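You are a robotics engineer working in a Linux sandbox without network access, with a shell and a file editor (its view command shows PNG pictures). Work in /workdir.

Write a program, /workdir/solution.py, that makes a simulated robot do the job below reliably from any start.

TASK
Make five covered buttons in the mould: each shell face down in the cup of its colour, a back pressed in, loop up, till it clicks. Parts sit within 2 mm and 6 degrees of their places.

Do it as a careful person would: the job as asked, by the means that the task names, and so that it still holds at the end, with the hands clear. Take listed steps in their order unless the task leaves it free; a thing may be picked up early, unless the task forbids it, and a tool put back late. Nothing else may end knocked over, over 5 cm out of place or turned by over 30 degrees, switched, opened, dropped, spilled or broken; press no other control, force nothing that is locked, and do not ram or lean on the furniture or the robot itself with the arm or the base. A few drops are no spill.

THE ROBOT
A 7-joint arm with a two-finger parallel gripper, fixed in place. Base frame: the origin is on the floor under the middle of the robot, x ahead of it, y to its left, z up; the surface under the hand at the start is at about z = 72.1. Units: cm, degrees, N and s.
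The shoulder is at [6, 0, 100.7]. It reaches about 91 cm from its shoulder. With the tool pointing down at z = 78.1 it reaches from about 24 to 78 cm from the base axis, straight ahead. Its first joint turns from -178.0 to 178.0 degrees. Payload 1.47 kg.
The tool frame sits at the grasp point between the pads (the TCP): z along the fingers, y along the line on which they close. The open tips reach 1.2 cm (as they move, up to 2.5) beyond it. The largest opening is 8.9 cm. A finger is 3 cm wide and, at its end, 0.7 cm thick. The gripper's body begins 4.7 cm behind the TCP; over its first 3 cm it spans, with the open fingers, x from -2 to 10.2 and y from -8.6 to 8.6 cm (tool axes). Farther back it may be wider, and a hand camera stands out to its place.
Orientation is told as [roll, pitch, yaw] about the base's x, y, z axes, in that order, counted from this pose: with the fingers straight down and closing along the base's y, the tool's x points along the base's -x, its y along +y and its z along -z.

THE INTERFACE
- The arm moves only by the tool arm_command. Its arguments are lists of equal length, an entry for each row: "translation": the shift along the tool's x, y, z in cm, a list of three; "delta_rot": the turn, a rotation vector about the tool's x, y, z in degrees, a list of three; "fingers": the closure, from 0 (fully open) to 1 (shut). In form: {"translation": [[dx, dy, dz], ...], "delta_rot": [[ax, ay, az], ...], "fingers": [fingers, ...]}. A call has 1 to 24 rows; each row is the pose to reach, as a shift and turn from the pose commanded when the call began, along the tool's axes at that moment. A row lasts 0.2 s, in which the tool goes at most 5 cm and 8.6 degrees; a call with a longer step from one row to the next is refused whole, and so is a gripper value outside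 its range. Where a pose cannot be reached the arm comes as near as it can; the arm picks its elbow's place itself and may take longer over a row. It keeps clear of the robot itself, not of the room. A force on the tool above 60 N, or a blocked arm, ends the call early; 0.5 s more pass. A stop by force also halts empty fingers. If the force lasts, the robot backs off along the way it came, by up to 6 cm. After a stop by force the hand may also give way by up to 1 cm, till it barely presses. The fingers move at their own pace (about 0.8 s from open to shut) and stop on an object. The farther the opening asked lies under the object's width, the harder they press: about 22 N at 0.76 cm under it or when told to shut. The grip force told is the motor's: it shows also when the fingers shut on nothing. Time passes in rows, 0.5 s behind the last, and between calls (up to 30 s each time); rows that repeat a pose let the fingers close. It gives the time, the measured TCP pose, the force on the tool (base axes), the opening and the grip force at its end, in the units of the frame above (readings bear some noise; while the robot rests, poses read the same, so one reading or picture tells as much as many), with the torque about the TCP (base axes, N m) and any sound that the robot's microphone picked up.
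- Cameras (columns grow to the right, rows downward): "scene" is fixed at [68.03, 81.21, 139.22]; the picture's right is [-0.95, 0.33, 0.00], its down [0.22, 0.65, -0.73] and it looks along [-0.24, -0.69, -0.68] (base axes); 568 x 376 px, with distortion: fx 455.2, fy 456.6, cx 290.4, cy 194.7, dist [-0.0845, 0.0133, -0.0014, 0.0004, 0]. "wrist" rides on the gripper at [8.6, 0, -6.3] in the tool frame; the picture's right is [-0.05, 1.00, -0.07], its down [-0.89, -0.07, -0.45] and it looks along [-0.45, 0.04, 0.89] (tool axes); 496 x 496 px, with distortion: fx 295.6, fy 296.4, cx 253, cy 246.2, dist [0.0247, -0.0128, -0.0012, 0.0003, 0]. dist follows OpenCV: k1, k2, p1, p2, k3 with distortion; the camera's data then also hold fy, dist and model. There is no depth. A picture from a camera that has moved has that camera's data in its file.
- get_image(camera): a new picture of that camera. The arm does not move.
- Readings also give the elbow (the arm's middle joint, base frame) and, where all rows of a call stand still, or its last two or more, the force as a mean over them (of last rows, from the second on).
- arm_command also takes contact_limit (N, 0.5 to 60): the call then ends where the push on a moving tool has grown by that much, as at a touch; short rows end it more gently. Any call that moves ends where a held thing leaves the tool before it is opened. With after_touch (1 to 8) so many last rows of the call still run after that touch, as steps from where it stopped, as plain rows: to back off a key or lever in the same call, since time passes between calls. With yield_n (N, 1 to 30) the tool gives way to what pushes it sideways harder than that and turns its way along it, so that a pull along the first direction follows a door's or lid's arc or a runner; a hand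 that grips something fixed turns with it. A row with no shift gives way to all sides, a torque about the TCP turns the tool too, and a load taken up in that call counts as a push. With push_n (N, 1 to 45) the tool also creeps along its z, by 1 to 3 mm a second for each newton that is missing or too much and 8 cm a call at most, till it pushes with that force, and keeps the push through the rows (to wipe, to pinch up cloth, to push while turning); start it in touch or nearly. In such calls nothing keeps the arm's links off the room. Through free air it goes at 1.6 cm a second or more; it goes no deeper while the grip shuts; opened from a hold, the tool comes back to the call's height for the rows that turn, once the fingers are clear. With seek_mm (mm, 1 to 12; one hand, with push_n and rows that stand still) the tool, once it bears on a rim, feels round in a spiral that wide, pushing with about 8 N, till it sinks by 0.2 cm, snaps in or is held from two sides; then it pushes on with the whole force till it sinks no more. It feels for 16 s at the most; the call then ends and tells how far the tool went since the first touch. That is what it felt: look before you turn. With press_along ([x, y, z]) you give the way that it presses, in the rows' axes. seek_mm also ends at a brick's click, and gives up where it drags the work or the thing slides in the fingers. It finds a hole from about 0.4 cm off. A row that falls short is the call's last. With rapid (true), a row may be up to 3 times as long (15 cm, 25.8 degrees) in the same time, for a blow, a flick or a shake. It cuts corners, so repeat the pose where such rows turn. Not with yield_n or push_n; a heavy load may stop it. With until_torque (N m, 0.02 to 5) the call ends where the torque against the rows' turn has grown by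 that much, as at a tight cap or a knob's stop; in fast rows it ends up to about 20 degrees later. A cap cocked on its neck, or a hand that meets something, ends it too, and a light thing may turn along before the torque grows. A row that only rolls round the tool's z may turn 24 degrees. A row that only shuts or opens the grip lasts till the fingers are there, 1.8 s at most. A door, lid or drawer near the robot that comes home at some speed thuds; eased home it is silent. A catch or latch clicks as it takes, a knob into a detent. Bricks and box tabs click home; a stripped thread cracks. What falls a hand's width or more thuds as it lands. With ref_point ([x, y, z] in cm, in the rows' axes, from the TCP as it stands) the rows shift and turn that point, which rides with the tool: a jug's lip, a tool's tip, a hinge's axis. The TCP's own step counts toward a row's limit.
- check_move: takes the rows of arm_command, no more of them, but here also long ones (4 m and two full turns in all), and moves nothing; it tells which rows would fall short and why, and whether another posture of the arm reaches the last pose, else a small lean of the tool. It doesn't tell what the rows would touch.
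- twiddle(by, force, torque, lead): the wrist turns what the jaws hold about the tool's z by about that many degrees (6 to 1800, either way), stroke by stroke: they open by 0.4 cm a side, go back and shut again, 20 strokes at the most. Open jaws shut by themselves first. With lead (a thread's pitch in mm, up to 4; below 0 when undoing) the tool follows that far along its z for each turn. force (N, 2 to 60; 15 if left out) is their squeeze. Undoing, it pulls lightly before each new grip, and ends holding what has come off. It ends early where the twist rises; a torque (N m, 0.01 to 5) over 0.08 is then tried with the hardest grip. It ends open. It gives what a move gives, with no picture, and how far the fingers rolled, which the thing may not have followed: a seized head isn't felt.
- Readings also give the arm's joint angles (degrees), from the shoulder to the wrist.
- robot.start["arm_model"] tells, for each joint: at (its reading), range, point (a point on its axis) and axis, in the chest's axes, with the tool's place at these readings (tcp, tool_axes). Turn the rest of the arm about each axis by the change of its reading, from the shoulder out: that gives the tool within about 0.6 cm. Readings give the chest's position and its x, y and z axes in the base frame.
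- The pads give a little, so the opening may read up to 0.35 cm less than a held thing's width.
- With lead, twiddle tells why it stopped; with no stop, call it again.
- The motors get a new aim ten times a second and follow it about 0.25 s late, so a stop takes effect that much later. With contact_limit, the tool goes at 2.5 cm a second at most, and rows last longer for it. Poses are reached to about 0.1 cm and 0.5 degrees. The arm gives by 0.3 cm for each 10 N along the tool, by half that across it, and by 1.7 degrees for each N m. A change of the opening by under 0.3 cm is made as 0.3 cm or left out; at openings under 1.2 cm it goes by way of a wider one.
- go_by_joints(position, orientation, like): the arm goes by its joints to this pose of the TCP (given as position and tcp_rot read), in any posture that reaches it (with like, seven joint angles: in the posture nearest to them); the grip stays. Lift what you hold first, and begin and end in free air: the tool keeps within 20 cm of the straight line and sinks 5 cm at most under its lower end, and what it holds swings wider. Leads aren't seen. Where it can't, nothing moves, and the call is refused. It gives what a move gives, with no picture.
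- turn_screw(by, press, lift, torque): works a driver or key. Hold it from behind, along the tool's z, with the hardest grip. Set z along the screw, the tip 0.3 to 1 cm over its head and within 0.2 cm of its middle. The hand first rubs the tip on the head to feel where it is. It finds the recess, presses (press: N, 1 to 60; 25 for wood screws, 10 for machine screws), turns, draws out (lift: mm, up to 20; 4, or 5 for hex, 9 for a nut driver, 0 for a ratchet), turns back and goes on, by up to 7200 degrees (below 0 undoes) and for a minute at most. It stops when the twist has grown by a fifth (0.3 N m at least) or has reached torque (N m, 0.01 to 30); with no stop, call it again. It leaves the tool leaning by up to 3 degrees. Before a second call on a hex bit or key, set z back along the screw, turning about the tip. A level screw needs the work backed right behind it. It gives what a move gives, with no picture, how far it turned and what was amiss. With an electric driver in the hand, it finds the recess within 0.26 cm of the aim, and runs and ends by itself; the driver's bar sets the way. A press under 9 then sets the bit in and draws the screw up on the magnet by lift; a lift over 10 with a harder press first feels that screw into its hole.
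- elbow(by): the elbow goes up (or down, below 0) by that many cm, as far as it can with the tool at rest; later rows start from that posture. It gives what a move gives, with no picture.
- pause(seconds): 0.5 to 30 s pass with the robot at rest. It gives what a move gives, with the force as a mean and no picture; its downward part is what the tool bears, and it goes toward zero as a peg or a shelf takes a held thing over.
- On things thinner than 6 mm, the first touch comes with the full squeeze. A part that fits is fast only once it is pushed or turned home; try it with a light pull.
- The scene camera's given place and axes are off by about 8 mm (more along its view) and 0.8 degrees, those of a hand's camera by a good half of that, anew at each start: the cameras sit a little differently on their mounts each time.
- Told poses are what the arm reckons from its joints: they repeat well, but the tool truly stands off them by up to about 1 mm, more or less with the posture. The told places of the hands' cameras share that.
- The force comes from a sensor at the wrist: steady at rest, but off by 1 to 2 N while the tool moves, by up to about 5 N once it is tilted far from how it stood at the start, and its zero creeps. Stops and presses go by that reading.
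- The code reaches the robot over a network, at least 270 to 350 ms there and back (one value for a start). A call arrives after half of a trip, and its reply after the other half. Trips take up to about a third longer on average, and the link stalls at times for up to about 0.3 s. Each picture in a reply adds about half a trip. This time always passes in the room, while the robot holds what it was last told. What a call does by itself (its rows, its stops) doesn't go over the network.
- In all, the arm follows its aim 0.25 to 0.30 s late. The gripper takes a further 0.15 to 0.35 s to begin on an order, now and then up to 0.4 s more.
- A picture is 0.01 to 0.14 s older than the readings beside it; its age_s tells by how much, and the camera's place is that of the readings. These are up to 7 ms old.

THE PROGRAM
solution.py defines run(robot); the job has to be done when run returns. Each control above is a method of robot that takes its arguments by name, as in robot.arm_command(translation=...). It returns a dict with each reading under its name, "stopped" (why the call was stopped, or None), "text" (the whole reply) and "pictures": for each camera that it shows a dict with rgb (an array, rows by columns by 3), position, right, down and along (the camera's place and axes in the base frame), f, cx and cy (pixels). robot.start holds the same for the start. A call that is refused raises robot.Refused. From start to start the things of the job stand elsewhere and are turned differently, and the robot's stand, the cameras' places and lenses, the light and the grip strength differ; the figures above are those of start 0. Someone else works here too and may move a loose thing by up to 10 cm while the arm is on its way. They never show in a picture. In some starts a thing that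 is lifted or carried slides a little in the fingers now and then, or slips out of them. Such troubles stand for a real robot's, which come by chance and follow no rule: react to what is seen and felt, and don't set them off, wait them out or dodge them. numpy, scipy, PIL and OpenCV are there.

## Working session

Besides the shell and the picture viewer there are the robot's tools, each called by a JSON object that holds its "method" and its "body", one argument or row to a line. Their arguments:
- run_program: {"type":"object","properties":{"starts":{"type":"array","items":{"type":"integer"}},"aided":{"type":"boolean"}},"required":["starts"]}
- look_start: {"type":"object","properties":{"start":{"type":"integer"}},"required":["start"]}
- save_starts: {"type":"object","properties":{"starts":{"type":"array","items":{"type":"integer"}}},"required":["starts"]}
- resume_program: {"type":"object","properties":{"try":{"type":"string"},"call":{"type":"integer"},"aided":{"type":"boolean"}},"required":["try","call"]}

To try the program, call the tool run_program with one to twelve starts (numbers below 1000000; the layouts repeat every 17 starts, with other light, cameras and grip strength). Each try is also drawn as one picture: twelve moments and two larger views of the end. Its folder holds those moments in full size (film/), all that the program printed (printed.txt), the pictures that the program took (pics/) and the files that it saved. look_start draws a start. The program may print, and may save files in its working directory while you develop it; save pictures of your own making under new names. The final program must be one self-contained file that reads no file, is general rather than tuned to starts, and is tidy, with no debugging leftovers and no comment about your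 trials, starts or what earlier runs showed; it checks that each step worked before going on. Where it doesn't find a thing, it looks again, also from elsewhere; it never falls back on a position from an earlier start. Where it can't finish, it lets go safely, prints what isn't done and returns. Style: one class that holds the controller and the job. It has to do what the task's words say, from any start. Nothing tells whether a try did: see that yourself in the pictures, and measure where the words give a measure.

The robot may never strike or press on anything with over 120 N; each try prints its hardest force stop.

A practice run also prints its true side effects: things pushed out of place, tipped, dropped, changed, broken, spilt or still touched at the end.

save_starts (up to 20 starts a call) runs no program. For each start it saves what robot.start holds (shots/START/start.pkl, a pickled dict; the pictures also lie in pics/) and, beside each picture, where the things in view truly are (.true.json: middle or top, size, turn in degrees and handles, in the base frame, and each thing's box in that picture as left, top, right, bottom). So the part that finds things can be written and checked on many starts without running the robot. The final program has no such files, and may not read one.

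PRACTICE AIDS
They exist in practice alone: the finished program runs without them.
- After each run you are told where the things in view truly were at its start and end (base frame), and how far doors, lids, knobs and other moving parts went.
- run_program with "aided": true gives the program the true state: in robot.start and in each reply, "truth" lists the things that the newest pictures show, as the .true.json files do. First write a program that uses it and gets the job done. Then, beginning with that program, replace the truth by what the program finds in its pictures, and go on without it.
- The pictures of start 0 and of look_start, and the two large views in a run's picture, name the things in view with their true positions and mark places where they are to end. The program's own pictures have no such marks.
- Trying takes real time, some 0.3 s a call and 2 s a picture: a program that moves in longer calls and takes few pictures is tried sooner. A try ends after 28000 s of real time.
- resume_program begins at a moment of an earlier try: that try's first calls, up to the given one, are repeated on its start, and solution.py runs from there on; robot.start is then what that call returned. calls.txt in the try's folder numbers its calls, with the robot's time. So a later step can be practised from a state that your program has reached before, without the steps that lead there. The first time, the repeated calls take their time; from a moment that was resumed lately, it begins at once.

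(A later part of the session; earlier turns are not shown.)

{"method": "run_program", "body": {
  "starts": [0,1,4,5,6,7,8,9,10,11,12,13],
  "aided": true
}}

```text
start 0: the program ran to its end; ended at 107 s after 54 calls; force stops 0; side effects: none; picture: runs/007_start0/film.png
truly, at the start (base frame, cm): red button shell middle [59.7, 2.6, 72.7], turned -14.0 degrees; green button shell middle [51.5, 8.7, 72.7], turned -134.0 degrees; blue button shell middle [46.9, 16.5, 72.7], turned 132.0 degrees; yellow button shell middle [80.0, -2.7, 72.7], turned -27.0 degrees; pink button shell middle [42.5, 39.3, 72.7], turned 126.0 degrees; large button back middle [51.1, 48.0, 72.9], turned -22.0 degrees; large button back middle [43.2, 30.9, 72.9], turned 33.0 degrees; large button back middle [63.0, -5.6, 72.9], turned 10.0 degrees; small button back middle [66.8, 9.8, 72.9], turned 168.0 degrees; small button back middle [79.4, 21.8, 72.9], turned 168.0 degrees; button mould middle [59.8, 20.6, 73.3], turned -48.0 degrees; grey button shell middle [37.0, 33.0, 72.7], turned 117.0 degrees; lint roller middle [68.3, 35.6, 74.6], turned 87.0 degrees
truly, at the end (base frame, cm): red button shell middle [59.7, 2.6, 72.7], turned -14.0 degrees; green button shell middle [51.5, 8.7, 72.7], turned -134.0 degrees; blue button shell middle [46.9, 16.5, 72.7], turned 132.0 degrees; yellow button shell middle [80.0, -2.7, 72.7], turned -27.0 degrees; pink button shell middle [42.5, 39.3, 72.7], turned 126.0 degrees; large button back middle [51.1, 48.0, 72.9], turned -22.0 degrees; large button back middle [43.2, 30.9, 72.9], turned 33.0 degrees; large button back middle [63.0, -5.6, 72.9], turned 10.0 degrees; small button back middle [66.8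, 9.8, 72.9], turned 168.0 degrees; small button back middle [79.4, 21.8, 72.9], turned 168.0 degrees; grey button shell middle [37.0, 33.0, 72.7], turned 117.0 degrees; lint roller middle [68.3, 35.6, 74.6], turned 87.0 degrees; button mould middle [59.8, 20.6, 73.3], turned -48.0 degrees
[28.2, -15.6, -6.8, 130.1, -2.6, 45.4, 2.1]
[10.1, -16.6, -19.7, 130.4, -8.0, 45.3, 5.8]
[1.1, 32.9, -22.8, 75.4, 17.0, 46.5, -9.2]
[18.8, 31.6, -13.7, 75.9, 10.0, 45.6, -5.5]
[38.2, 30.9, -7.2, 76.3, 5.1, 45.2, -2.9]
[55.6, 30.7, 1.9, 76.5, -1.6, 45.0, 0.8]
[54.5, -15.5, -1.4, 130.0, -0.5, 45.5, 0.5]
large button back [  63.    -5.6   77.9 -147.8    0.     0. ] [23.3, 36.0, -33.5, 101.9, 25.2, 49.6, 131.7]
yellow button shell [ 80.   -2.7  79.6 -25.9   7.    0. ] [1.2, 62.0, -7.5, 47.9, 7.5, 63.5, 23.2]
red button shell [59.7  2.6 77.2 76.8  0.   0. ] [-8.2, 26.5, 11.7, 112.2, -7.6, 42.1, -71.8]
small button back [66.8  9.8 77.1 93.1  0.   0. ] [-3.0, 40.5, 15.3, 89.7, -12.7, 51.7, -85.7]
green button shell [ 51.5   8.7  78.3 -33.3   0.    0. ] [6.2, 13.3, 4.5, 129.5, -1.1, 37.3, 34.0]
small button back [79.4 21.8 79.6 27.5 12.   0. ] [11.1, 63.9, 12.3, 46.7, -12.5, 58.2, -23.2]
blue button shell [46.9 16.5 78.5  4.7  0.   0. ] [5.7, 10.0, 16.1, 134.1, -4.6, 36.7, -1.3]
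large button back [43.2 30.9 78.1 -8.8  0.   0. ] [16.9, 18.0, 23.2, 124.7, -11.3, 39.1, 17.1]
large button back [ 51.1  48.   78.5 -84.    0.    0. ] [38.8, 47.6, 11.8, 74.2, -9.9, 59.4, 89.2]
grey button shell [  37.    33.    78.5 -123.2    0.     0. ] [37.2, 11.5, 9.5, 131.6, -2.9, 37.1, 125.3]
pink button shell [  42.5   39.3   79.  -108.3    0.     0. ] [38.0, 24.1, 9.8, 111.9, -6.0, 44.5, 112.5]

start 1: the program ran to its end; ended at 123 s after 55 calls; force stops 0; side effects: none; picture: runs/007_start1/film.png
truly, at the start (base frame, cm): red button shell middle [47.6, 10.7, 72.6], turned 171.0 degrees; green button shell middle [56.5, 1.2, 72.6], turned 81.0 degrees; blue button shell middle [45.4, 59.3, 72.6], turned -119.0 degrees; yellow button shell middle [41.3, 18.1, 72.6], turned 121.0 degrees; pink button shell middle [39.6, 59.7, 72.6], turned -16.0 degrees; large button back middle [67.7, 8.4, 72.8], turned -155.0 degrees; large button back middle [36.7, 35.9, 72.8], turned 70.0 degrees; large button back middle [52.0, 5.9, 72.8], turned 21.0 degrees; small button back middle [69.1, 26.6, 72.8], turned 84.0 degrees; small button back middle [44.7, 41.5, 72.8], turned -137.0 degrees; button mould middle [50.9, 28.9, 73.3], turned -46.0 degrees; small green basket middle [82.6, 5.1, 74.8], turned 121.0 degrees
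truly, at the end (base frame, cm): red button shell middle [47.6, 10.7, 72.6], turned 171.0 degrees; green button shell middle [56.5, 1.2, 72.6], turned 81.0 degrees; blue button shell middle [45.4, 59.3, 72.6], turned -119.0 degrees; yellow button shell middle [41.3, 18.1, 72.6], turned 121.0 degrees; pink button shell middle [39.6, 59.7, 72.6], turned -16.0 degrees; large button back middle [67.7, 8.4, 72.8], turned -155.0 degrees; large button back middle [36.7, 35.9, 72.8], turned 70.0 degrees; large button back middle [52.0, 5.9, 72.8], turned 21.0 degrees; small button back middle [69.1, 26.6, 72.8], turned 84.0 degrees; small button back middle [44.7, 41.5, 72.8], turned -137.0 degrees; lint roller middle [56.4, 51.2, 82.7], turned 104.0 degrees; grey button shell middle [30.0, 42.5, 72.6], turned 171.0 degrees; bare quilted pillow middle [41.1, 91.1, 77.0]; button mould middle [50.9, 28.9, 73.3], turned -46.0 degrees
[39.6, -15.7, -5.4, 130.4, -2.3, 45.1, 1.6]
[21.2, -16.3, -18.2, 130.1, -7.3, 45.9, 5.4]
[13.2, 32.4, -21.7, 75.8, 16.1, 46.2, -8.8]
[30.9, 31.1, -12.5, 76.5, 8.8, 45.3, -4.5]
[49.5, 31.0, -5.3, 76.0, 3.8, 45.3, -2.0]
[68.5, 30.8, 1.6, 76.2, -1.3, 45.2, 0.7]
[63.5, -15.7, 2.1, 130.4, 0.7, 45.2, -0.7]
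green button shell [  56.5    1.2   77.1 -137.5    0.     0. ] [-2.4, 20.9, 3.8, 120.3, -1.9, 38.8, 138.9]
large button back [52.   5.9 77.4 46.1  0.   0. ] [10.0, 14.6, -2.7, 129.5, 1.0, 36.3, -46.7]
large button back [ 67.7   8.4  79.  -36.2   0.    0. ] [10.4, 38.8, -3.4, 87.8, 2.9, 53.4, 34.7]
red button shell [ 47.6  10.7  78.1 -16.2   0.    0. ] [14.0, 8.2, 0.3, 136.9, 0.2, 34.7, 15.9]
small button back [ 69.1  26.6  79.5 -41.4   0.    0. ] [22.2, 52.7, 1.2, 62.6, -0.9, 64.6, 42.1]
yellow button shell [ 41.3  18.1  77.1 -71.8   0.    0. ] [22.7, 4.7, 4.4, 143.8, -0.7, 31.7, 72.4]
small button back [ 44.7  41.5  97.  130.9   0.    0. ] [47.3, 18.0, -0.3, 89.2, -0.1, 72.6, -131.0]
large button back [36.7 35.9 78.3 24.5  0.   0. ] [45.7, 14.6, 3.8, 127.4, -1.7, 38.1, -23.1]
blue button shell [45.4 59.3 97.  10.5  9.   0. ] [54.8, 46.2, 3.5, 47.3, -2.8, 77.6, -9.5]
grey button shell [ 30.   42.5  77.6 -27.1   0.    0. ] [58.7, 17.8, 1.9, 123.9, -0.7, 38.4, 27.8]
pink button shell [39.6 59.7 97.  39.7  4.   0. ] [56.5, 44.8, 8.5, 48.7, -6.1, 82.6, -37.4]

start 4: the program ran to its end; ended at 110 s after 56 calls; force stops 0; side effects: none; picture: runs/007_start4/film.png
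truly, at the start (base frame, cm): red button shell middle [62.6, 15.1, 71.5], turned -77.0 degrees; green button shell middle [39.8, 42.5, 71.5], turned 171.0 degrees; blue button shell middle [32.0, 31.3, 71.5], turned -27.0 degrees; yellow button shell middle [75.2, 7.5, 71.5], turned 128.0 degrees; pink button shell middle [33.5, 54.4, 71.5], turned -11.0 degrees; large button back middle [41.7, 21.2, 71.8], turned 46.0 degrees; large button back middle [32.8, 46.4, 71.8], turned -138.0 degrees; large button back middle [67.4, 30.7, 71.8], turned -146.0 degrees; small button back middle [49.2, 12.5, 71.8], turned 149.0 degrees; small button back middle [31.0, 36.9, 71.8], turned 114.0 degrees; grey button shell middle [25.2, 38.3, 71.5], turned 154.0 degrees; button mould middle [49.6, 31.9, 72.2], turned -23.0 degrees; lint roller middle [56.6, 49.1, 73.8], turned 143.0 degrees
truly, at the end (base frame, cm): red button shell middle [62.6, 15.1, 71.5], turned -77.0 degrees; green button shell middle [39.8, 42.5, 71.5], turned 171.0 degrees; blue button shell middle [32.0, 31.3, 71.5], turned -27.0 degrees; yellow button shell middle [75.2, 7.5, 71.5], turned 128.0 degrees; pink button shell middle [33.5, 54.4, 71.5], turned -11.0 degrees; large button back middle [41.7, 21.2, 71.8], turned 46.0 degrees; large button back middle [32.8, 46.4, 71.8], turned -138.0 degrees; large button back middle [67.4, 30.7, 71.8], turned -146.0 degrees; small button back middle [49.2, 12.5, 71.8], turned 149.0 degrees; small button back middle [31.0, 36.9, 71.8], turned 114.0 degrees; grey button shell middle [25.2, 38.3, 71.5], turned 154.0 degrees; button mould middle [49.6, 31.9, 72.2], turned -23.0 degrees; lint roller middle [56.6, 49.1, 73.8], turned 143.0 degrees
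[37.2, -15.6, -0.2, 130.3, 0.1, 45.5, -0.1]
[19.2, -15.9, -13.1, 130.2, -5.2, 45.4, 4.1]
[11.2, 31.5, -14.0, 76.1, 10.4, 45.4, -5.3]
[30.7, 31.1, -7.6, 76.2, 5.0, 45.0, -2.5]
[47.9, 30.8, 1.4, 76.4, -1.4, 44.9, 0.9]
[67.1, 30.9, 8.1, 76.3, -6.0, 45.2, 3.0]
[59.7, -15.6, 8.6, 130.1, 3.7, 45.3, -2.9]
yellow button shell [ 75.2   7.5  78.5 -19.    0.    0. ] [11.6, 57.5, -10.4, 56.2, 9.3, 66.8, 15.2]
red button shell [ 62.6  15.1  76.2 104.2   0.    0. ] [3.8, 35.8, 12.8, 98.9, -10.2, 46.7, -97.9]
small button back [49.2 12.5 77.6 69.1  0.   0. ] [3.3, 12.4, 12.7, 132.7, -4.7, 35.3, -65.8]
large button back [ 67.4  30.7  78.5 -36.6   0.    0. ] [26.0, 54.2, 1.2, 61.7, -1.3, 64.2, 37.4]
large button back [ 41.7  21.2  76.1 133.5   0.    0. ] [2.8, 10.2, 27.1, 140.3, -9.2, 30.9, -126.7]
blue button shell [32.  31.3 76.2 98.8  0.   0. ] [7.8, 10.4, 41.3, 141.8, -13.7, 30.9, -88.5]
green button shell [  39.8   42.5   77.6 -107.2    0.     0. ] [26.3, 29.2, 27.4, 110.5, -18.6, 44.5, 119.9]
small button back [  31.    36.9   77.6 -131.3    0.     0. ] [24.6, 13.3, 31.0, 133.5, -11.9, 35.5, 140.0]
large button back [32.8 46.4 76.7 16.   0.   0. ] [23.0, 33.5, 40.3, 111.3, -29.8, 46.1, 4.1]
pink button shell [ 33.5  54.4  77.8 -56.8   0.    0. ] [41.4, 41.0, 27.4, 91.4, -22.1, 53.2, 69.9]
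grey button shell [ 25.2  38.3  77.4 -46.    0.    0. ] [24.9, 11.4, 37.9, 137.2, -12.6, 34.3, 55.6]

start 5: the program ran to its end; ended at 104 s after 54 calls; force stops 0; side effects: none; picture: runs/007_start5/film.png
truly, at the start (base frame, cm): red button shell middle [37.1, 30.2, 73.5], turned -143.0 degrees; green button shell middle [43.4, 45.1, 73.5], turned -4.0 degrees; blue button shell middle [37.8, 50.0, 73.5], turned 40.0 degrees; yellow button shell middle [64.7, 11.3, 73.5], turned -36.0 degrees; pink button shell middle [33.1, 20.8, 73.5], turned 114.0 degrees; large button back middle [72.1, -4.1, 73.8], turned 179.0 degrees; large button back middle [28.1, 44.3, 73.8], turned 68.0 degrees; large button back middle [54.8, 4.9, 73.8], turned 3.0 degrees; small button back middle [51.5, -0.3, 73.8], turned -123.0 degrees; small button back middle [73.1, 1.6, 73.8], turned -46.0 degrees; button mould middle [52.8, 22.0, 74.2], turned -102.0 degrees; grey button shell middle [29.0, 32.5, 73.5], turned 98.0 degrees; lint roller middle [60.5, 38.6, 75.5], turned 151.0 degrees
truly, at the end (base frame, cm): red button shell middle [37.1, 30.2, 73.5], turned -143.0 degrees; green button shell middle [43.4, 45.1, 73.5], turned -4.0 degrees; blue button shell middle [37.8, 50.0, 73.5], turned 40.0 degrees; yellow button shell middle [64.7, 11.3, 73.5], turned -36.0 degrees; pink button shell middle [33.1, 20.8, 73.5], turned 114.0 degrees; large button back middle [72.1, -4.1, 73.8], turned 179.0 degrees; large button back middle [28.1, 44.3, 73.8], turned 68.0 degrees; large button back middle [54.8, 4.9, 73.8], turned 3.0 degrees; small button back middle [51.5, -0.3, 73.8], turned -123.0 degrees; small button back middle [73.1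, 1.6, 73.8], turned -46.0 degrees; grey button shell middle [29.0, 32.5, 73.5], turned 98.0 degrees; lint roller middle [60.5, 38.6, 75.5], turned 151.0 degrees; button mould middle [52.8, 22.0, 74.2], turned -102.0 degrees; bare quilted pillow middle [32.2, 82.2, 77.9]
[38.4, -15.8, -12.1, 129.9, -5.0, 45.9, 3.7]
[21.8, -17.4, -26.4, 130.0, -11.1, 46.0, 8.1]
[8.0, 33.5, -26.5, 75.4, 19.8, 47.0, -10.4]
[27.3, 32.3, -19.6, 75.6, 14.0, 46.1, -7.1]
[46.1, 31.4, -12.2, 76.0, 8.9, 45.6, -4.8]
[65.0, 30.9, -5.3, 76.3, 3.7, 45.0, -2.1]
[62.5, -15.6, -4.8, 130.1, -2.0, 45.4, 1.5]
large button back [ 72.1  -4.1  80.4 -23.4   0.    0. ] [11.4, 48.6, -23.1, 71.9, 19.2, 63.3, 13.6]
small button back [51.5 -0.3 78.9  7.3  0.   0. ] [25.2, 12.4, -25.6, 131.0, 8.6, 38.2, -13.5]
small button back [ 73.1   1.6  80.4 -25.6   0.    0. ] [15.9, 51.2, -24.0, 67.4, 20.4, 65.4, 15.9]
large button back [54.8  4.9 78.4 95.5  0.   0. ] [14.9, 17.6, -9.4, 123.0, 4.8, 39.8, -99.2]
yellow button shell [ 64.7  11.3  79.5 116.4   0.    0. ] [13.4, 33.9, -3.1, 94.7, 2.5, 51.5, -118.0]
pink button shell [ 33.1  20.8  79.5 117.2   0.    0. ] [31.4, -8.7, 6.4, 154.0, 1.5, 34.6, -118.3]
red button shell [  37.1   30.2   79.  -110.1    0.     0. ] [-9.9, 12.9, 53.7, 135.3, -17.0, 38.1, 122.4]
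green button shell [ 43.4  45.1  78.1 -43.9   0.    0. ] [11.1, 44.8, 48.9, 97.2, -39.5, 56.7, 67.8]
grey button shell [ 29.   32.5  79.6 -84.6   0.    0. ] [-51.9, -3.7, 106.9, 142.7, 6.3, 36.4, 79.8]
blue button shell [  37.8   50.    79.3 -149.6    0.     0. ] [-83.3, -45.5, 129.8, 94.4, 39.5, 59.4, 125.7]
large button back [ 28.1  44.3  79.  -83.1   0.    0. ] [-71.2, -24.8, 132.9, 121.4, 26.2, 44.1, 64.6]

start 6: the program ran to its end; ended at 115 s after 57 calls; force stops 0; side effects: none; picture: runs/007_start6/film.png
truly, at the start (base frame, cm): red button shell middle [21.9, 47.0, 73.3], turned 127.0 degrees; green button shell middle [40.8, 12.4, 73.3], turned -112.0 degrees; blue button shell middle [30.3, 57.0, 73.3], turned 148.0 degrees; yellow button shell middle [50.4, 29.8, 73.3], turned 133.0 degrees; pink button shell middle [26.6, 25.1, 73.3], turned -10.0 degrees; large button back middle [21.5, 40.1, 73.6], turned 156.0 degrees; large button back middle [43.6, 7.8, 73.6], turned -135.0 degrees; large button back middle [19.6, 54.1, 73.6], turned -5.0 degrees; small button back middle [48.1, 18.6, 73.6], turned -84.0 degrees; small button back middle [39.8, 60.0, 73.6], turned -19.0 degrees; grey button shell middle [13.7, 44.4, 73.3], turned 161.0 degrees; button mould middle [36.2, 35.2, 74.0], turned -73.0 degrees; lint roller middle [46.1, 47.3, 75.2], turned 145.0 degrees
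truly, at the end (base frame, cm): red button shell middle [21.9, 47.0, 73.3], turned 127.0 degrees; green button shell middle [40.8, 12.4, 73.3], turned -112.0 degrees; blue button shell middle [30.3, 57.0, 73.3], turned 148.0 degrees; yellow button shell middle [50.4, 29.8, 73.3], turned 133.0 degrees; pink button shell middle [26.6, 25.1, 73.3], turned -10.0 degrees; large button back middle [21.5, 40.1, 73.6], turned 156.0 degrees; large button back middle [43.6, 7.8, 73.6], turned -135.0 degrees; large button back middle [19.6, 54.1, 73.6], turned -5.0 degrees; small button back middle [48.1, 18.6, 73.6], turned -84.0 degrees; small button back middle [39.8, 60.0, 73.6], turned -19.0 degrees; grey button shell middle [13.7, 44.4, 73.3], turned 161.0 degrees; button mould middle [36.2, 35.2, 74.0], turned -73.0 degrees; lint roller middle [46.1, 47.3, 75.2], turned 145.0 degrees
[47.8, -15.7, 1.1, 130.4, 0.3, 45.2, -0.3]
[29.7, -15.9, -11.9, 130.1, -4.7, 45.6, 3.6]
[21.8, 31.5, -12.4, 75.6, 9.2, 45.9, -4.9]
[41.2, 30.9, -5.9, 76.4, 4.1, 44.8, -2.1]
[58.6, 30.6, 3.2, 76.6, -2.6, 44.8, 1.5]
[77.4, 31.1, 10.3, 76.2, -7.7, 45.2, 4.0]
[72.6, -15.5, 7.7, 130.1, 3.5, 45.5, -2.7]
large button back [  43.6    7.8   79.5 -114.3    0.     0. ] [-15.3, -1.3, 27.1, 145.9, 1.2, 35.2, 113.5]
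green button shell [40.8 12.4 78.5 76.5  0.   0. ] [24.7, -2.0, -5.2, 149.1, -0.2, 33.0, -76.4]
small button back [ 48.1  18.6  78.7 144.    0.    0. ] [32.9, 12.4, -9.1, 129.9, 3.3, 37.9, -146.7]
yellow button shell [ 50.4  29.8  79.3 -48.6   0.    0. ] [47.1, 23.9, -14.2, 112.4, 8.0, 44.5, 43.2]
pink button shell [26.6 25.1 77.9 39.9  0.   0. ] [64.6, -9.3, -14.7, 157.9, -4.9, 31.2, -36.3]
small button back [39.8 60.  80.3 17.   0.   0. ] [65.0, 54.0, -8.1, 59.4, 7.3, 67.1, -20.3]
blue button shell [30.3 57.  78.8 14.3  0.   0. ] [72.9, 38.7, -7.7, 88.6, 6.0, 53.2, -18.0]
large button back [21.5 40.1 79.3 15.6  0.   0. ] [74.4, 6.4, -5.4, 136.6, 0.9, 36.9, -16.1]
red button shell [21.9 47.  79.2  2.8  0.   0. ] [79.2, 17.3, -8.2, 121.8, 4.0, 40.9, -5.5]
large button back [  19.6   54.1   79.3 -139.2    0.     0. ] [92.0, 28.2, -17.9, 106.4, 11.5, 47.0, 131.6]
grey button shell [13.7 44.4 79.7 88.9  0.   0. ] [84.4, 9.5, -4.2, 131.8, 1.0, 38.9, -89.7]

start 7: the program ran to its end; ended at 101 s after 53 calls; force stops 0; side effects: none; picture: runs/007_start7/film.png
truly, at the start (base frame, cm): red button shell middle [20.1, 50.6, 72.5], turned 58.0 degrees; green button shell middle [57.8, 52.1, 72.5], turned 82.0 degrees; blue button shell middle [51.4, 38.6, 72.5], turned 47.0 degrees; yellow button shell middle [47.1, 31.6, 72.5], turned -139.0 degrees; pink button shell middle [27.9, 77.9, 72.5], turned -67.0 degrees; large button back middle [60.0, 25.3, 72.8], turned -154.0 degrees; large button back middle [24.5, 44.4, 72.8], turned 61.0 degrees; large button back middle [18.1, 70.6, 72.8], turned 55.0 degrees; small button back middle [41.8, 36.5, 72.8], turned -12.0 degrees; small button back middle [57.8, 29.9, 72.8], turned 41.0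 degrees; grey button shell middle [15.1, 57.2, 72.5], turned -167.0 degrees
truly, at the end (base frame, cm): red button shell middle [20.1, 50.6, 72.5], turned 58.0 degrees; green button shell middle [57.8, 52.1, 72.5], turned 82.0 degrees; blue button shell middle [51.4, 38.6, 72.5], turned 47.0 degrees; yellow button shell middle [47.1, 31.6, 72.5], turned -139.0 degrees; pink button shell middle [27.9, 77.9, 72.5], turned -67.0 degrees; large button back middle [60.0, 25.3, 72.8], turned -154.0 degrees; large button back middle [24.5, 44.4, 72.8], turned 61.0 degrees; large button back middle [18.1, 70.6, 72.8], turned 55.0 degrees; small button back middle [41.8, 36.5, 72.8], turned -12.0 degrees; small button back middle [57.8, 29.9, 72.8], turned 41.0 degrees; grey button shell middle [15.1, 57.2, 72.5], turned -167.0 degrees; lint roller middle [39.7, 64.8, 74.6], turned 149.0 degrees; button mould middle [40.3, 50.5, 73.2], turned -17.0 degrees
[67.7, -15.6, -9.8, 129.9, -4.3, 45.8, 3.5]
[51.4, -17.3, -24.2, 130.3, -11.0, 45.7, 8.4]
[39.8, 33.4, -26.6, 75.6, 19.8, 46.9, -10.3]
[57.2, 32.0, -17.0, 75.7, 12.1, 45.9, -6.1]
[75.5, 31.2, -9.2, 75.8, 6.8, 45.5, -3.8]
[94.0, 30.8, -1.4, 76.1, 1.1, 45.3, -0.7]
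[94.8, -16.0, -5.6, 130.6, -2.1, 45.2, 1.3]
large button back [ 60.   25.3  76.9 125.5   0.    0. ] [24.6, 36.1, 0.6, 96.0, -0.6, 48.2, -125.1]
small button back [57.8 29.9 78.1 43.8  0.   0. ] [39.8, 35.7, -11.7, 95.4, 8.9, 49.8, -49.2]
yellow button shell [47.1 31.6 77.9 72.8  0.   0. ] [44.0, 22.1, -6.7, 116.9, 3.9, 40.9, -75.3]
blue button shell [ 51.4  38.6  78.5 -36.    0.    0. ] [55.4, 35.9, -18.0, 95.5, 13.5, 50.9, 27.7]
green button shell [57.8 52.1 79.4 22.6  6.   0. ] [46.7, 61.2, -3.2, 49.1, 2.9, 63.7, -23.8]
small button back [ 41.8  36.5  77.7 112.2   0.    0. ] [35.8, 21.7, 10.1, 118.3, -5.6, 40.5, -108.4]
large button back [24.5 44.4 78.6 60.1  0.   0. ] [49.1, 16.4, 18.4, 125.4, -8.0, 39.1, -54.3]
pink button shell [27.9 77.9 79.4 19.1 23.   0. ] [70.9, 65.8, 7.8, 47.8, -9.6, 43.9, -15.1]
red button shell [  20.1   50.6   78.4 -106.2    0.     0. ] [90.7, 23.6, -17.2, 114.9, 10.2, 43.0, 99.1]
large button back [18.1 70.6 79.4 24.4  2.   0. ] [77.3, 61.7, 7.0, 47.2, -6.7, 69.6, -22.1]
grey button shell [15.1 57.2 76.9 87.9  0.   0. ] [64.3, 34.6, 19.2, 100.8, -14.9, 47.1, -78.5]

start 8: the program ran to its end; ended at 109 s after 56 calls; force stops 0; side effects: none; picture: runs/007_start8/film.png
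truly, at the start (base frame, cm): red button shell middle [46.4, 8.5, 71.7], turned 131.0 degrees; green button shell middle [59.4, 13.9, 71.7], turned -12.0 degrees; blue button shell middle [37.6, 41.0, 71.7], turned 128.0 degrees; yellow button shell middle [28.7, 26.2, 71.7], turned 126.0 degrees; pink button shell middle [36.4, 21.8, 71.7], turned 118.0 degrees; large button back middle [60.7, -8.3, 72.0], turned 103.0 degrees; large button back middle [38.3, 54.9, 72.0], turned -46.0 degrees; large button back middle [29.4, 49.2, 72.0], turned -139.0 degrees; small button back middle [55.9, 17.1, 72.0], turned 111.0 degrees; small button back middle [71.2, 4.1, 72.0], turned 139.0 degrees; grey button shell middle [22.6, 35.2, 71.7], turned 116.0 degrees; lint roller middle [50.0, 45.8, 73.6], turned 159.0 degrees; button mould middle [47.1, 26.3, 72.4], turned -61.0 degrees
truly, at the end (base frame, cm): red button shell middle [46.4, 8.5, 71.7], turned 131.0 degrees; green button shell middle [59.4, 13.9, 71.7], turned -12.0 degrees; blue button shell middle [37.6, 41.0, 71.7], turned 128.0 degrees; yellow button shell middle [28.7, 26.2, 71.7], turned 126.0 degrees; pink button shell middle [36.4, 21.8, 71.7], turned 118.0 degrees; large button back middle [60.7, -8.3, 72.0], turned 103.0 degrees; large button back middle [38.3, 54.9, 72.0], turned -46.0 degrees; large button back middle [29.4, 49.2, 72.0], turned -139.0 degrees; small button back middle [55.9, 17.1, 72.0], turned 111.0 degrees; small button back middle [71.2, 4.1, 72.0], turned 139.0 degrees; grey button shell middle [22.6, 35.2, 71.7], turned 116.0 degrees; lint roller middle [50.0, 45.8, 73.6], turned 159.0 degrees; button mould middle [47.1, 26.3, 72.4], turned -61.0 degrees
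[42.9, -15.8, -10.0, 130.1, -4.2, 45.6, 3.4]
[27.0, -17.2, -24.7, 130.0, -11.1, 46.1, 8.3]
[14.0, 33.0, -25.1, 75.9, 18.6, 46.4, -9.7]
[33.1, 31.9, -18.0, 76.1, 13.2, 45.6, -7.0]
[52.0, 31.2, -10.9, 76.2, 7.8, 45.2, -4.3]
[68.8, 30.9, -1.1, 76.0, 0.8, 45.1, -0.8]
[69.4, -15.7, -4.8, 130.2, -2.1, 45.3, 1.2]
large button back [ 60.7  -8.3  78.  -59.4   0.    0. ] [12.8, 29.8, -23.7, 107.5, 16.0, 46.0, 48.9]
small button back [71.2  4.1 76.6 74.2  0.   0. ] [1.3, 47.4, 3.2, 77.1, -2.8, 55.7, -72.8]
red button shell [ 46.4   8.5  77.6 -85.    0.    0. ] [20.7, 6.5, -8.6, 140.4, 1.8, 33.4, 83.9]
green button shell [ 59.4  13.9  76.8 -93.6   0.    0. ] [23.7, 29.2, -9.9, 108.3, 7.0, 43.0, 88.7]
small button back [  55.9   17.1   77.2 -100.9    0.     0. ] [28.1, 24.5, -9.7, 114.8, 6.0, 41.0, 97.0]
pink button shell [  36.4   21.8   78.  -107.5    0.     0. ] [37.8, -0.3, -2.1, 148.2, -0.2, 32.2, 107.6]
yellow button shell [ 28.7  26.2  76.3 -72.1   0.    0. ] [53.0, -1.9, -4.0, 154.0, 0.1, 28.0, 71.7]
blue button shell [ 37.6  41.   76.3 -43.2   0.    0. ] [56.6, 24.0, -4.4, 117.3, 2.9, 38.8, 41.1]
large button back [  38.3   54.9   76.7 -142.8    0.     0. ] [69.7, 44.6, -13.7, 82.8, 11.9, 53.9, 136.1]
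large button back [ 29.4  49.2  77.4 -89.5   0.    0. ] [70.6, 27.0, -6.6, 110.3, 4.5, 42.9, 86.3]
grey button shell [22.6 35.2 77.6 56.1  0.   0. ] [65.2, 2.6, -0.5, 145.4, 0.3, 31.9, -56.5]

start 9: the program ran to its end; ended at 122 s after 56 calls; force stops 0; side effects: none; picture: runs/007_start9/film.png
truly, at the start (base frame, cm): red button shell middle [39.8, 50.0, 71.5], turned -143.0 degrees; green button shell middle [56.5, 19.9, 71.5], turned -52.0 degrees; blue button shell middle [67.1, 7.2, 71.5], turned 137.0 degrees; yellow button shell middle [37.2, 32.2, 71.5], turned -128.0 degrees; pink button shell middle [33.2, 64.5, 71.5], turned -45.0 degrees; large button back middle [23.5, 52.9, 71.8], turned -114.0 degrees; large button back middle [43.5, 23.5, 71.8], turned 92.0 degrees; large button back middle [62.6, 18.8, 71.8], turned -124.0 degrees; small button back middle [42.2, 60.3, 71.8], turned -4.0 degrees; small button back middle [65.4, 28.7, 71.8], turned 144.0 degrees; grey button shell middle [29.3, 49.3, 71.5], turned 100.0 degrees; button mould middle [49.5, 38.0, 72.2], turned -65.0 degrees
truly, at the end (base frame, cm): red button shell middle [39.8, 50.0, 71.5], turned -143.0 degrees; green button shell middle [56.5, 19.9, 71.5], turned -52.0 degrees; blue button shell middle [67.1, 7.2, 71.5], turned 137.0 degrees; yellow button shell middle [37.2, 32.2, 71.5], turned -128.0 degrees; pink button shell middle [33.2, 64.5, 71.5], turned -45.0 degrees; large button back middle [23.5, 52.9, 71.8], turned -114.0 degrees; large button back middle [43.5, 23.5, 71.8], turned 92.0 degrees; large button back middle [62.6, 18.8, 71.8], turned -124.0 degrees; small button back middle [42.2, 60.3, 71.8], turned -4.0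 degrees; small button back middle [65.4, 28.7, 71.8], turned 144.0 degrees; grey button shell middle [29.3, 49.3, 71.5], turned 100.0 degrees; lint roller middle [58.1, 56.7, 73.5], turned -177.0 degrees; button mould middle [49.5, 38.0, 72.2], turned -65.0 degrees
[46.6, -15.8, -4.6, 130.4, -1.7, 45.3, 1.3]
[28.1, -16.1, -17.1, 130.0, -6.9, 45.8, 5.1]
[20.6, 32.3, -20.9, 76.0, 15.6, 45.9, -8.3]
[38.0, 31.3, -11.5, 76.1, 8.3, 45.3, -4.3]
[57.2, 30.9, -4.9, 76.3, 3.5, 44.9, -1.8]
[76.2, 30.7, 2.1, 76.4, -1.9, 44.9, 1.1]
[70.5, -15.7, 2.9, 130.3, 1.4, 45.3, -1.2]
blue button shell [ 67.1   7.2  77.8 100.4   0.    0. ] [4.9, 38.5, 2.3, 90.3, -1.9, 51.2, -99.1]
large button back [ 62.6  18.8  77.  -54.4   0.    0. ] [34.3, 37.5, -19.0, 95.8, 15.3, 49.3, 45.0]
green button shell [  56.5   19.9   77.1 -141.3    0.     0. ] [52.5, 31.8, -33.9, 109.9, 24.5, 45.7, 124.8]
small button back [ 65.4  28.7  77.  133.5   0.    0. ] [16.4, 49.2, 13.8, 74.3, -12.1, 57.9, -127.3]
large button back [  43.5   23.5   76.7 -122.4    0.     0. ] [49.1, 12.8, -16.8, 134.4, 7.0, 33.5, 117.1]
yellow button shell [ 37.2  32.2  77.4 148.3   0.    0. ] [61.4, 12.6, -15.3, 132.8, 5.8, 35.3, -152.5]
red button shell [39.8 50.  76.7 89.7  0.   0. ] [67.2, 38.2, -13.6, 94.2, 11.1, 48.7, -96.4]
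small button back [42.2 60.3 78.5 31.6  0.   0. ] [68.3, 61.4, -19.9, 51.1, 18.6, 69.9, -38.5]
grey button shell [ 29.3  49.3  77.6 125.2   0.    0. ] [71.2, 27.0, -7.1, 110.1, 4.7, 43.1, -128.5]
pink button shell [33.2 64.5 78.5 -1.   0.   0. ] [78.0, 60.6, -22.7, 53.1, 21.3, 69.7, -7.4]
large button back [  23.5   52.9   77.6 -105.     0.     0. ] [110.9, 38.6, -45.3, 105.2, 34.9, 51.2, 82.3]

start 10: the program ran to its end; ended at 125 s after 57 calls; force stops 0; side effects: none; picture: runs/007_start10/film.png
truly, at the start (base frame, cm): red button shell middle [65.3, 21.9, 71.8], turned 179.0 degrees; green button shell middle [26.9, 49.4, 71.8], turned 167.0 degrees; blue button shell middle [28.8, 29.3, 71.8], turned 167.0 degrees; yellow button shell middle [13.2, 45.2, 71.8], turned 4.0 degrees; pink button shell middle [71.1, 31.9, 71.8], turned -121.0 degrees; large button back middle [59.3, 24.3, 72.1], turned -68.0 degrees; large button back middle [38.2, 45.6, 72.1], turned 123.0 degrees; large button back middle [45.7, 13.9, 72.1], turned -30.0 degrees; small button back middle [63.1, 29.7, 72.1], turned 72.0 degrees; small button back middle [62.7, 10.8, 72.1], turned -98.0 degrees; button mould middle [46.2, 30.0, 72.5], turned -26.0 degrees; lint roller middle [52.0, 44.8, 73.7], turned 117.0 degrees; grey button shell middle [23.9, 36.3, 71.8], turned 166.0 degrees; small green basket middle [80.6, 17.6, 74.3], turned 143.0 degrees
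truly, at the end (base frame, cm): green button shell middle [26.9, 49.4, 71.8], turned 167.0 degrees; blue button shell middle [28.8, 29.3, 71.8], turned 167.0 degrees; yellow button shell middle [13.2, 45.2, 71.8], turned 4.0 degrees; large button back middle [38.2, 45.6, 72.1], turned 123.0 degrees; large button back middle [45.7, 13.9, 72.1], turned -30.0 degrees; small button back middle [62.7, 10.8, 72.1], turned -98.0 degrees; grey button shell middle [23.9, 36.3, 71.8], turned 166.0 degrees
[18.0, -16.3, 16.9, 130.2, 7.2, 45.7, -5.3]
[1.4, -15.7, 2.7, 130.4, 1.3, 45.2, -0.9]
[-0.5, 30.9, 1.2, 76.1, -0.7, 45.2, 0.3]
[18.0, 31.0, 8.7, 76.3, -6.6, 45.1, 3.5]
[36.6, 31.8, 16.4, 75.9, -12.2, 45.8, 6.6]
[55.5, 32.7, 23.7, 75.7, -17.6, 46.6, 9.3]
[42.0, -16.9, 24.3, 130.0, 10.7, 45.9, -8.0]
small button back [ 62.7  10.8  77.2 -49.9   0.    0. ] [4.3, 32.6, 7.3, 101.7, -5.4, 46.0, 53.6]
large button back [ 45.7  13.9  77.5 144.2   0.    0. ] [-12.6, 9.1, 31.5, 138.9, -8.8, 33.6, -137.8]
red button shell [ 65.3  21.9  77.3 114.7   0.    0. ] [3.2, 44.7, 22.9, 84.2, -19.6, 55.1, -103.7]
large button back [  59.3   24.3   77.3 -111.5    0.     0. ] [34.6, 34.1, -11.8, 99.3, 9.3, 47.2, 105.7]
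pink button shell [ 71.1  31.9  78.8 -42.    3.    0. ] [25.5, 63.1, 1.4, 45.7, -1.2, 68.1, 42.2]
small button back [ 63.1  29.7  77.3 -95.5   0.    0. ] [33.3, 44.8, -8.0, 80.6, 7.1, 55.2, 91.6]
blue button shell [28.8 29.3 76.4 11.5  0.   0. ] [41.9, 1.7, 10.1, 149.4, -0.2, 28.9, -11.7]
large button back [38.2 45.6 76.7  4.   0.   0. ] [47.0, 30.1, 8.6, 106.8, -6.1, 43.5, 0.0]
grey button shell [ 23.9  36.3  76.4 147.2   0.    0. ] [39.9, 7.8, 23.3, 142.3, -6.2, 30.9, -142.6]
green button shell [ 26.9  49.4  78.  -94.6   0.    0. ] [51.6, 25.9, 16.6, 112.2, -10.5, 43.2, 101.9]
yellow button shell [13.2 45.2 77.7 13.   0.   0. ] [46.4, 16.2, 34.4, 130.5, -15.2, 37.1, -2.2]

start 11: the program ran to its end; ended at 150 s after 60 calls; force stops 0; side effects: none; picture: runs/007_start11/film.png
truly, at the start (base frame, cm): red button shell middle [34.2, 55.7, 72.1], turned 118.0 degrees; green button shell middle [42.5, 18.2, 72.1], turned 0.0 degrees; blue button shell middle [51.8, 48.5, 72.1], turned 43.0 degrees; yellow button shell middle [50.7, 5.5, 72.1], turned -26.0 degrees; pink button shell middle [48.2, 38.8, 72.1], turned 58.0 degrees; large button back middle [48.0, 18.6, 72.3], turned 103.0 degrees; large button back middle [59.5, 0.0, 72.3], turned 10.0 degrees; large button back middle [70.0, 0.4, 72.3], turned -106.0 degrees; small button back middle [62.5, 7.8, 72.3], turned 78.0 degrees; small button back middle [65.9, 10.4, 72.3], turned -116.0 degrees; button mould middle [56.5, 23.7, 72.7], turned -65.0 degrees
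truly, at the end (base frame, cm): red button shell middle [34.2, 55.7, 72.1], turned 118.0 degrees; green button shell middle [42.5, 18.2, 72.1], turned 0.0 degrees; blue button shell middle [51.8, 48.5, 72.1], turned 43.0 degrees; yellow button shell middle [50.7, 5.5, 72.1], turned -26.0 degrees; pink button shell middle [48.2, 38.8, 72.1], turned 58.0 degrees; large button back middle [48.0, 18.6, 72.3], turned 103.0 degrees; large button back middle [59.5, 0.0, 72.3], turned 10.0 degrees; large button back middle [70.0, 0.4, 72.3], turned -106.0 degrees; small button back middle [62.5, 7.8, 72.3], turned 78.0 degrees; small button back middle [65.9, 10.4, 72.3], turned -116.0 degrees; grey button shell middle [34.1, 36.4, 72.1], turned -176.0 degrees; bare quilted pillow middle [43.1, 84.6, 76.5]; lint roller middle [66.1, 36.2, 82.4], turned 137.0 degrees
[17.3, -15.7, 7.7, 130.2, 3.4, 45.4, -2.7]
[0.3, -15.8, -6.3, 130.5, -2.4, 45.0, 1.6]
[-4.8, 31.0, -7.7, 76.3, 5.8, 45.2, -3.3]
[13.5, 30.8, 0.3, 76.2, -0.5, 45.0, 0.5]
[31.3, 31.2, 8.7, 76.0, -6.3, 45.4, 3.4]
[49.6, 31.7, 16.8, 76.0, -12.2, 45.8, 6.2]
[39.8, -16.1, 16.5, 130.0, 7.1, 45.7, -5.3]
large button back [  59.5    0.    77.9 -117.2    0.     0. ] [-18.1, 26.3, 19.4, 112.2, -12.1, 43.6, 125.3]
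large button back [70.   0.4 77.1 94.7  0.   0. ] [-25.0, 50.7, 36.4, 80.2, -32.1, 59.8, -77.6]
yellow button shell [ 50.7   5.5  78.1 104.4   0.    0. ] [-44.2, 18.4, 51.2, 131.5, -23.2, 39.1, -87.5]
small button back [  62.5    7.8   78.4 -106.9    0.     0. ] [-118.9, -59.1, 109.1, 99.1, 60.6, 69.0, 71.9]
small button back [  65.9   10.4   77.1 -124.3    0.     0. ] [-123.4, -65.0, 110.4, 88.3, 63.1, 72.3, 91.5]
large button back [48.  18.6 77.6  0.6  0.   0. ] [-92.7, -31.0, 115.2, 128.0, 40.8, 45.5, -29.6]
green button shell [42.5 18.2 76.9 33.3  0.   0. ] [-37.0, 14.5, 61.9, 140.9, -22.5, 34.3, -17.0]
pink button shell [  48.2   38.8   96.5 -117.8    0.     0. ] [-84.5, -45.6, 100.0, 85.4, 44.9, 86.0, 91.1]
blue button shell [51.8 48.5 96.5 39.4  0.   0. ] [-113.6, -51.5, 132.9, 47.0, 34.9, 91.7, -52.3]
grey button shell [  34.1   36.4   77.  -143.6    0.     0. ] [-65.1, -32.1, 116.2, 127.8, 42.4, 45.5, 113.7]
red button shell [34.2 55.7 76.6 82.   0.   0. ] [22.3, 60.8, 60.5, 84.3, -55.1, 67.4, -53.5]

start 12: the program ran to its end; ended at 107 s after 55 calls; force stops 0; side effects: none; picture: runs/007_start12/film.png
truly, at the start (base frame, cm): red button shell middle [24.0, 45.9, 72.9], turned 65.0 degrees; green button shell middle [22.0, 38.4, 72.9], turned 58.0 degrees; blue button shell middle [33.4, 52.2, 72.9], turned -95.0 degrees; yellow button shell middle [22.5, 67.8, 72.9], turned -51.0 degrees; pink button shell middle [71.7, 18.7, 72.9], turned -145.0 degrees; large button back middle [49.3, 17.3, 73.1], turned -30.0 degrees; large button back middle [61.9, 29.1, 73.1], turned -75.0 degrees; large button back middle [58.3, 21.9, 73.1], turned 123.0 degrees; small button back middle [32.3, 33.6, 73.1], turned 50.0 degrees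; small button back middle [57.7, 44.7, 73.1], turned -14.0 degrees; grey button shell middle [16.9, 44.7, 72.9], turned -163.0 degrees; button mould middle [43.5, 40.3, 73.5], turned -28.0 degrees; lint roller middle [48.7, 57.6, 75.0], turned -171.0 degrees
truly, at the end (base frame, cm): red button shell middle [24.0, 45.9, 72.9], turned 65.0 degrees; green button shell middle [22.0, 38.4, 72.9], turned 58.0 degrees; blue button shell middle [33.4, 52.2, 72.9], turned -95.0 degrees; yellow button shell middle [22.5, 67.8, 72.9], turned -51.0 degrees; pink button shell middle [71.7, 18.7, 72.9], turned -145.0 degrees; large button back middle [49.3, 17.3, 73.1], turned -30.0 degrees; large button back middle [61.9, 29.1, 73.1], turned -75.0 degrees; large button back middle [58.3, 21.9, 73.1], turned 123.0 degrees; small button back middle [32.3, 33.6, 73.1], turned 50.0 degrees; small button back middle [57.7, 44.7, 73.1], turned -14.0 degrees; lint roller middle [48.7, 57.6, 75.0], turned -171.0 degrees; grey button shell middle [16.9, 44.7, 72.9], turned -163.0 degrees; bare quilted pillow middle [11.7, 94.6, 77.4]; button mould middle [43.5, 40.3, 73.5], turned -28.0 degrees
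[53.4, -15.7, -5.5, 130.2, -2.4, 45.5, 2.0]
[34.8, -16.2, -18.0, 130.0, -7.5, 45.9, 5.7]
[26.9, 32.4, -21.7, 75.8, 16.4, 46.4, -8.8]
[44.1, 31.5, -12.2, 76.0, 9.0, 45.3, -4.7]
[63.0, 30.8, -5.2, 76.6, 3.9, 44.8, -2.2]
[81.7, 30.7, 2.2, 76.3, -1.4, 45.0, 0.6]
[79.9, -15.6, -0.5, 130.3, 0.1, 45.1, -0.2]
pink button shell [71.7 18.7 79.9 -3.1  0.   0. ] [24.1, 53.1, -14.3, 62.5, 12.7, 65.8, -2.5]
large button back [  49.3   17.3   78.1 -127.7    0.     0. ] [61.7, 18.3, -40.3, 128.2, 18.7, 39.3, 114.2]
large button back [  58.3   21.9   77.8 -126.1    0.     0. ] [52.2, 35.2, -33.9, 103.3, 25.2, 49.3, 109.5]
large button back [  61.9   29.1   77.7 -141.8    0.     0. ] [52.0, 47.0, -33.3, 84.0, 28.2, 57.5, 126.3]
small button back [ 57.7  44.7  79.9 -12.4   0.    0. ] [44.2, 52.2, -5.9, 63.0, 5.3, 65.0, 9.8]
small button back [ 32.3  33.6  79.1 116.5   0.    0. ] [38.0, 6.7, 13.8, 137.3, -2.4, 36.2, -114.8]
blue button shell [33.4 52.2 79.2 68.5  0.   0. ] [52.0, 33.0, 12.1, 98.0, -8.5, 49.7, -63.1]
green button shell [22.  38.4 78.2  2.4  0.   0. ] [52.8, 6.3, 14.4, 139.6, -2.8, 34.2, -0.1]
red button shell [24.  45.9 79.  60.5  0.   0. ] [58.7, 17.3, 10.1, 122.4, -4.3, 40.7, -57.6]
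grey button shell [ 16.9  44.7  78.8 -38.1   0.    0. ] [62.6, 12.5, 13.7, 129.9, -4.7, 38.0, 41.7]
yellow button shell [22.5 67.8 79.9 32.3  0.   0. ] [67.8, 58.3, 17.1, 53.7, -15.4, 70.0, -26.0]

start 13: the program ran to its end; ended at 120 s after 56 calls; force stops 0; side effects: none; picture: runs/007_start13/film.png
truly, at the start (base frame, cm): red button shell middle [61.8, 13.4, 71.7], turned 145.0 degrees; green button shell middle [48.9, 57.5, 71.7], turned 60.0 degrees; blue button shell middle [37.2, 51.4, 71.7], turned -34.0 degrees; yellow button shell middle [74.0, 21.0, 71.7], turned -82.0 degrees; pink button shell middle [63.8, 19.5, 71.7], turned -159.0 degrees; large button back middle [41.0, 39.2, 71.9], turned 42.0 degrees; large button back middle [44.5, 43.4, 71.9], turned -78.0 degrees; large button back middle [43.4, 19.9, 71.9], turned -83.0 degrees; small button back middle [54.6, 54.0, 71.9], turned -113.0 degrees; small button back middle [68.6, 12.0, 71.9], turned 57.0 degrees; button mould middle [50.8, 27.8, 72.4], turned -47.0 degrees; grey button shell middle [29.0, 40.2, 71.7], turned 85.0 degrees; lint roller middle [62.7, 42.1, 73.5], turned 145.0 degrees
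truly, at the end (base frame, cm): red button shell middle [61.8, 13.4, 71.7], turned 145.0 degrees; green button shell middle [48.9, 57.5, 71.7], turned 60.0 degrees; blue button shell middle [37.2, 51.4, 71.7], turned -34.0 degrees; yellow button shell middle [74.0, 21.0, 71.7], turned -82.0 degrees; pink button shell middle [63.8, 19.5, 71.7], turned -159.0 degrees; large button back middle [41.0, 39.2, 71.9], turned 42.0 degrees; large button back middle [44.5, 43.4, 71.9], turned -78.0 degrees; large button back middle [43.4, 19.9, 71.9], turned -83.0 degrees; small button back middle [54.6, 54.0, 71.9], turned -113.0 degrees; small button back middle [68.6, 12.0, 71.9], turned 57.0 degrees; grey button shell middle [29.0, 40.2, 71.7], turned 85.0 degrees; button mould middle [50.8, 27.8, 72.4], turned -47.0 degrees; lint roller middle [62.7, 42.1, 73.5], turned 145.0 degrees
[38.8, -15.7, -6.6, 130.3, -2.8, 45.4, 2.4]
[20.5, -16.5, -19.4, 130.3, -7.7, 45.4, 5.6]
[11.8, 32.5, -22.6, 76.0, 16.7, 46.0, -8.9]
[29.3, 31.5, -13.4, 76.0, 9.5, 45.4, -4.8]
[48.5, 30.9, -6.7, 76.4, 4.7, 45.0, -2.5]
[67.6, 30.6, 0.1, 76.5, -0.3, 44.9, 0.3]
[62.9, -15.4, 0.5, 130.2, 0.7, 45.3, -0.6]
small button back [  68.6   12.    77.9 -149.8    0.     0. ] [32.4, 46.8, -30.0, 82.0, 25.6, 57.8, 135.6]
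red button shell [61.8 13.4 76.3 17.9  0.   0. ] [16.1, 32.7, -2.9, 102.9, 2.3, 44.4, -19.6]
yellow button shell [ 74.   21.   78.6 -42.7   1.    0. ] [21.8, 62.0, -10.4, 48.2, 9.9, 69.5, 39.1]
pink button shell [ 63.8  19.5  77.8 114.9   0.    0. ] [4.7, 38.8, 17.4, 91.6, -13.7, 51.5, -106.8]
large button back [ 43.4  19.9  77.5 128.4   0.    0. ] [-1.5, 9.6, 29.1, 137.9, -8.1, 34.2, -122.5]
small button back [54.6 54.  78.6 15.6  4.   0. ] [41.8, 63.0, 14.0, 47.6, -13.3, 66.7, -11.0]
large button back [ 41.   39.2  77.3 -89.6   0.    0. ] [49.5, 24.1, -1.4, 115.0, 1.1, 41.0, 88.7]
large button back [  44.5   43.4   76.9 -140.5    0.     0. ] [56.8, 33.6, -9.5, 100.6, 7.4, 46.5, 135.7]
green button shell [ 48.9  57.5  78.6 -28.    2.    0. ] [48.5, 62.8, 11.0, 46.9, -10.2, 69.1, 31.6]
blue button shell [37.2 51.4 76.6 86.3  0.   0. ] [31.6, 42.9, 33.9, 93.2, -28.5, 52.9, -69.0]
grey button shell [ 29.   40.2  77.7 141.5   0.    0. ] [7.9, 23.1, 52.8, 128.4, -28.6, 40.7, -121.0]
```

```bash
cd /workdir; grep -c "not arrived" runs/007*/printed.txt; du -sh runs; df -h . | tail -1
```

```text
runs/007_start0/printed.txt:0
runs/007_start1/printed.txt:0
runs/007_start10/printed.txt:0
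runs/007_start11/printed.txt:0
runs/007_start12/printed.txt:0
runs/007_start13/printed.txt:0
runs/007_start4/printed.txt:0
runs/007_start5/printed.txt:0
runs/007_start6/printed.txt:0
runs/007_start7/printed.txt:0
runs/007_start8/printed.txt:0
runs/007_start9/printed.txt:0
480M	runs
/dev/vda        252G  2.0G   80G   3% /
```

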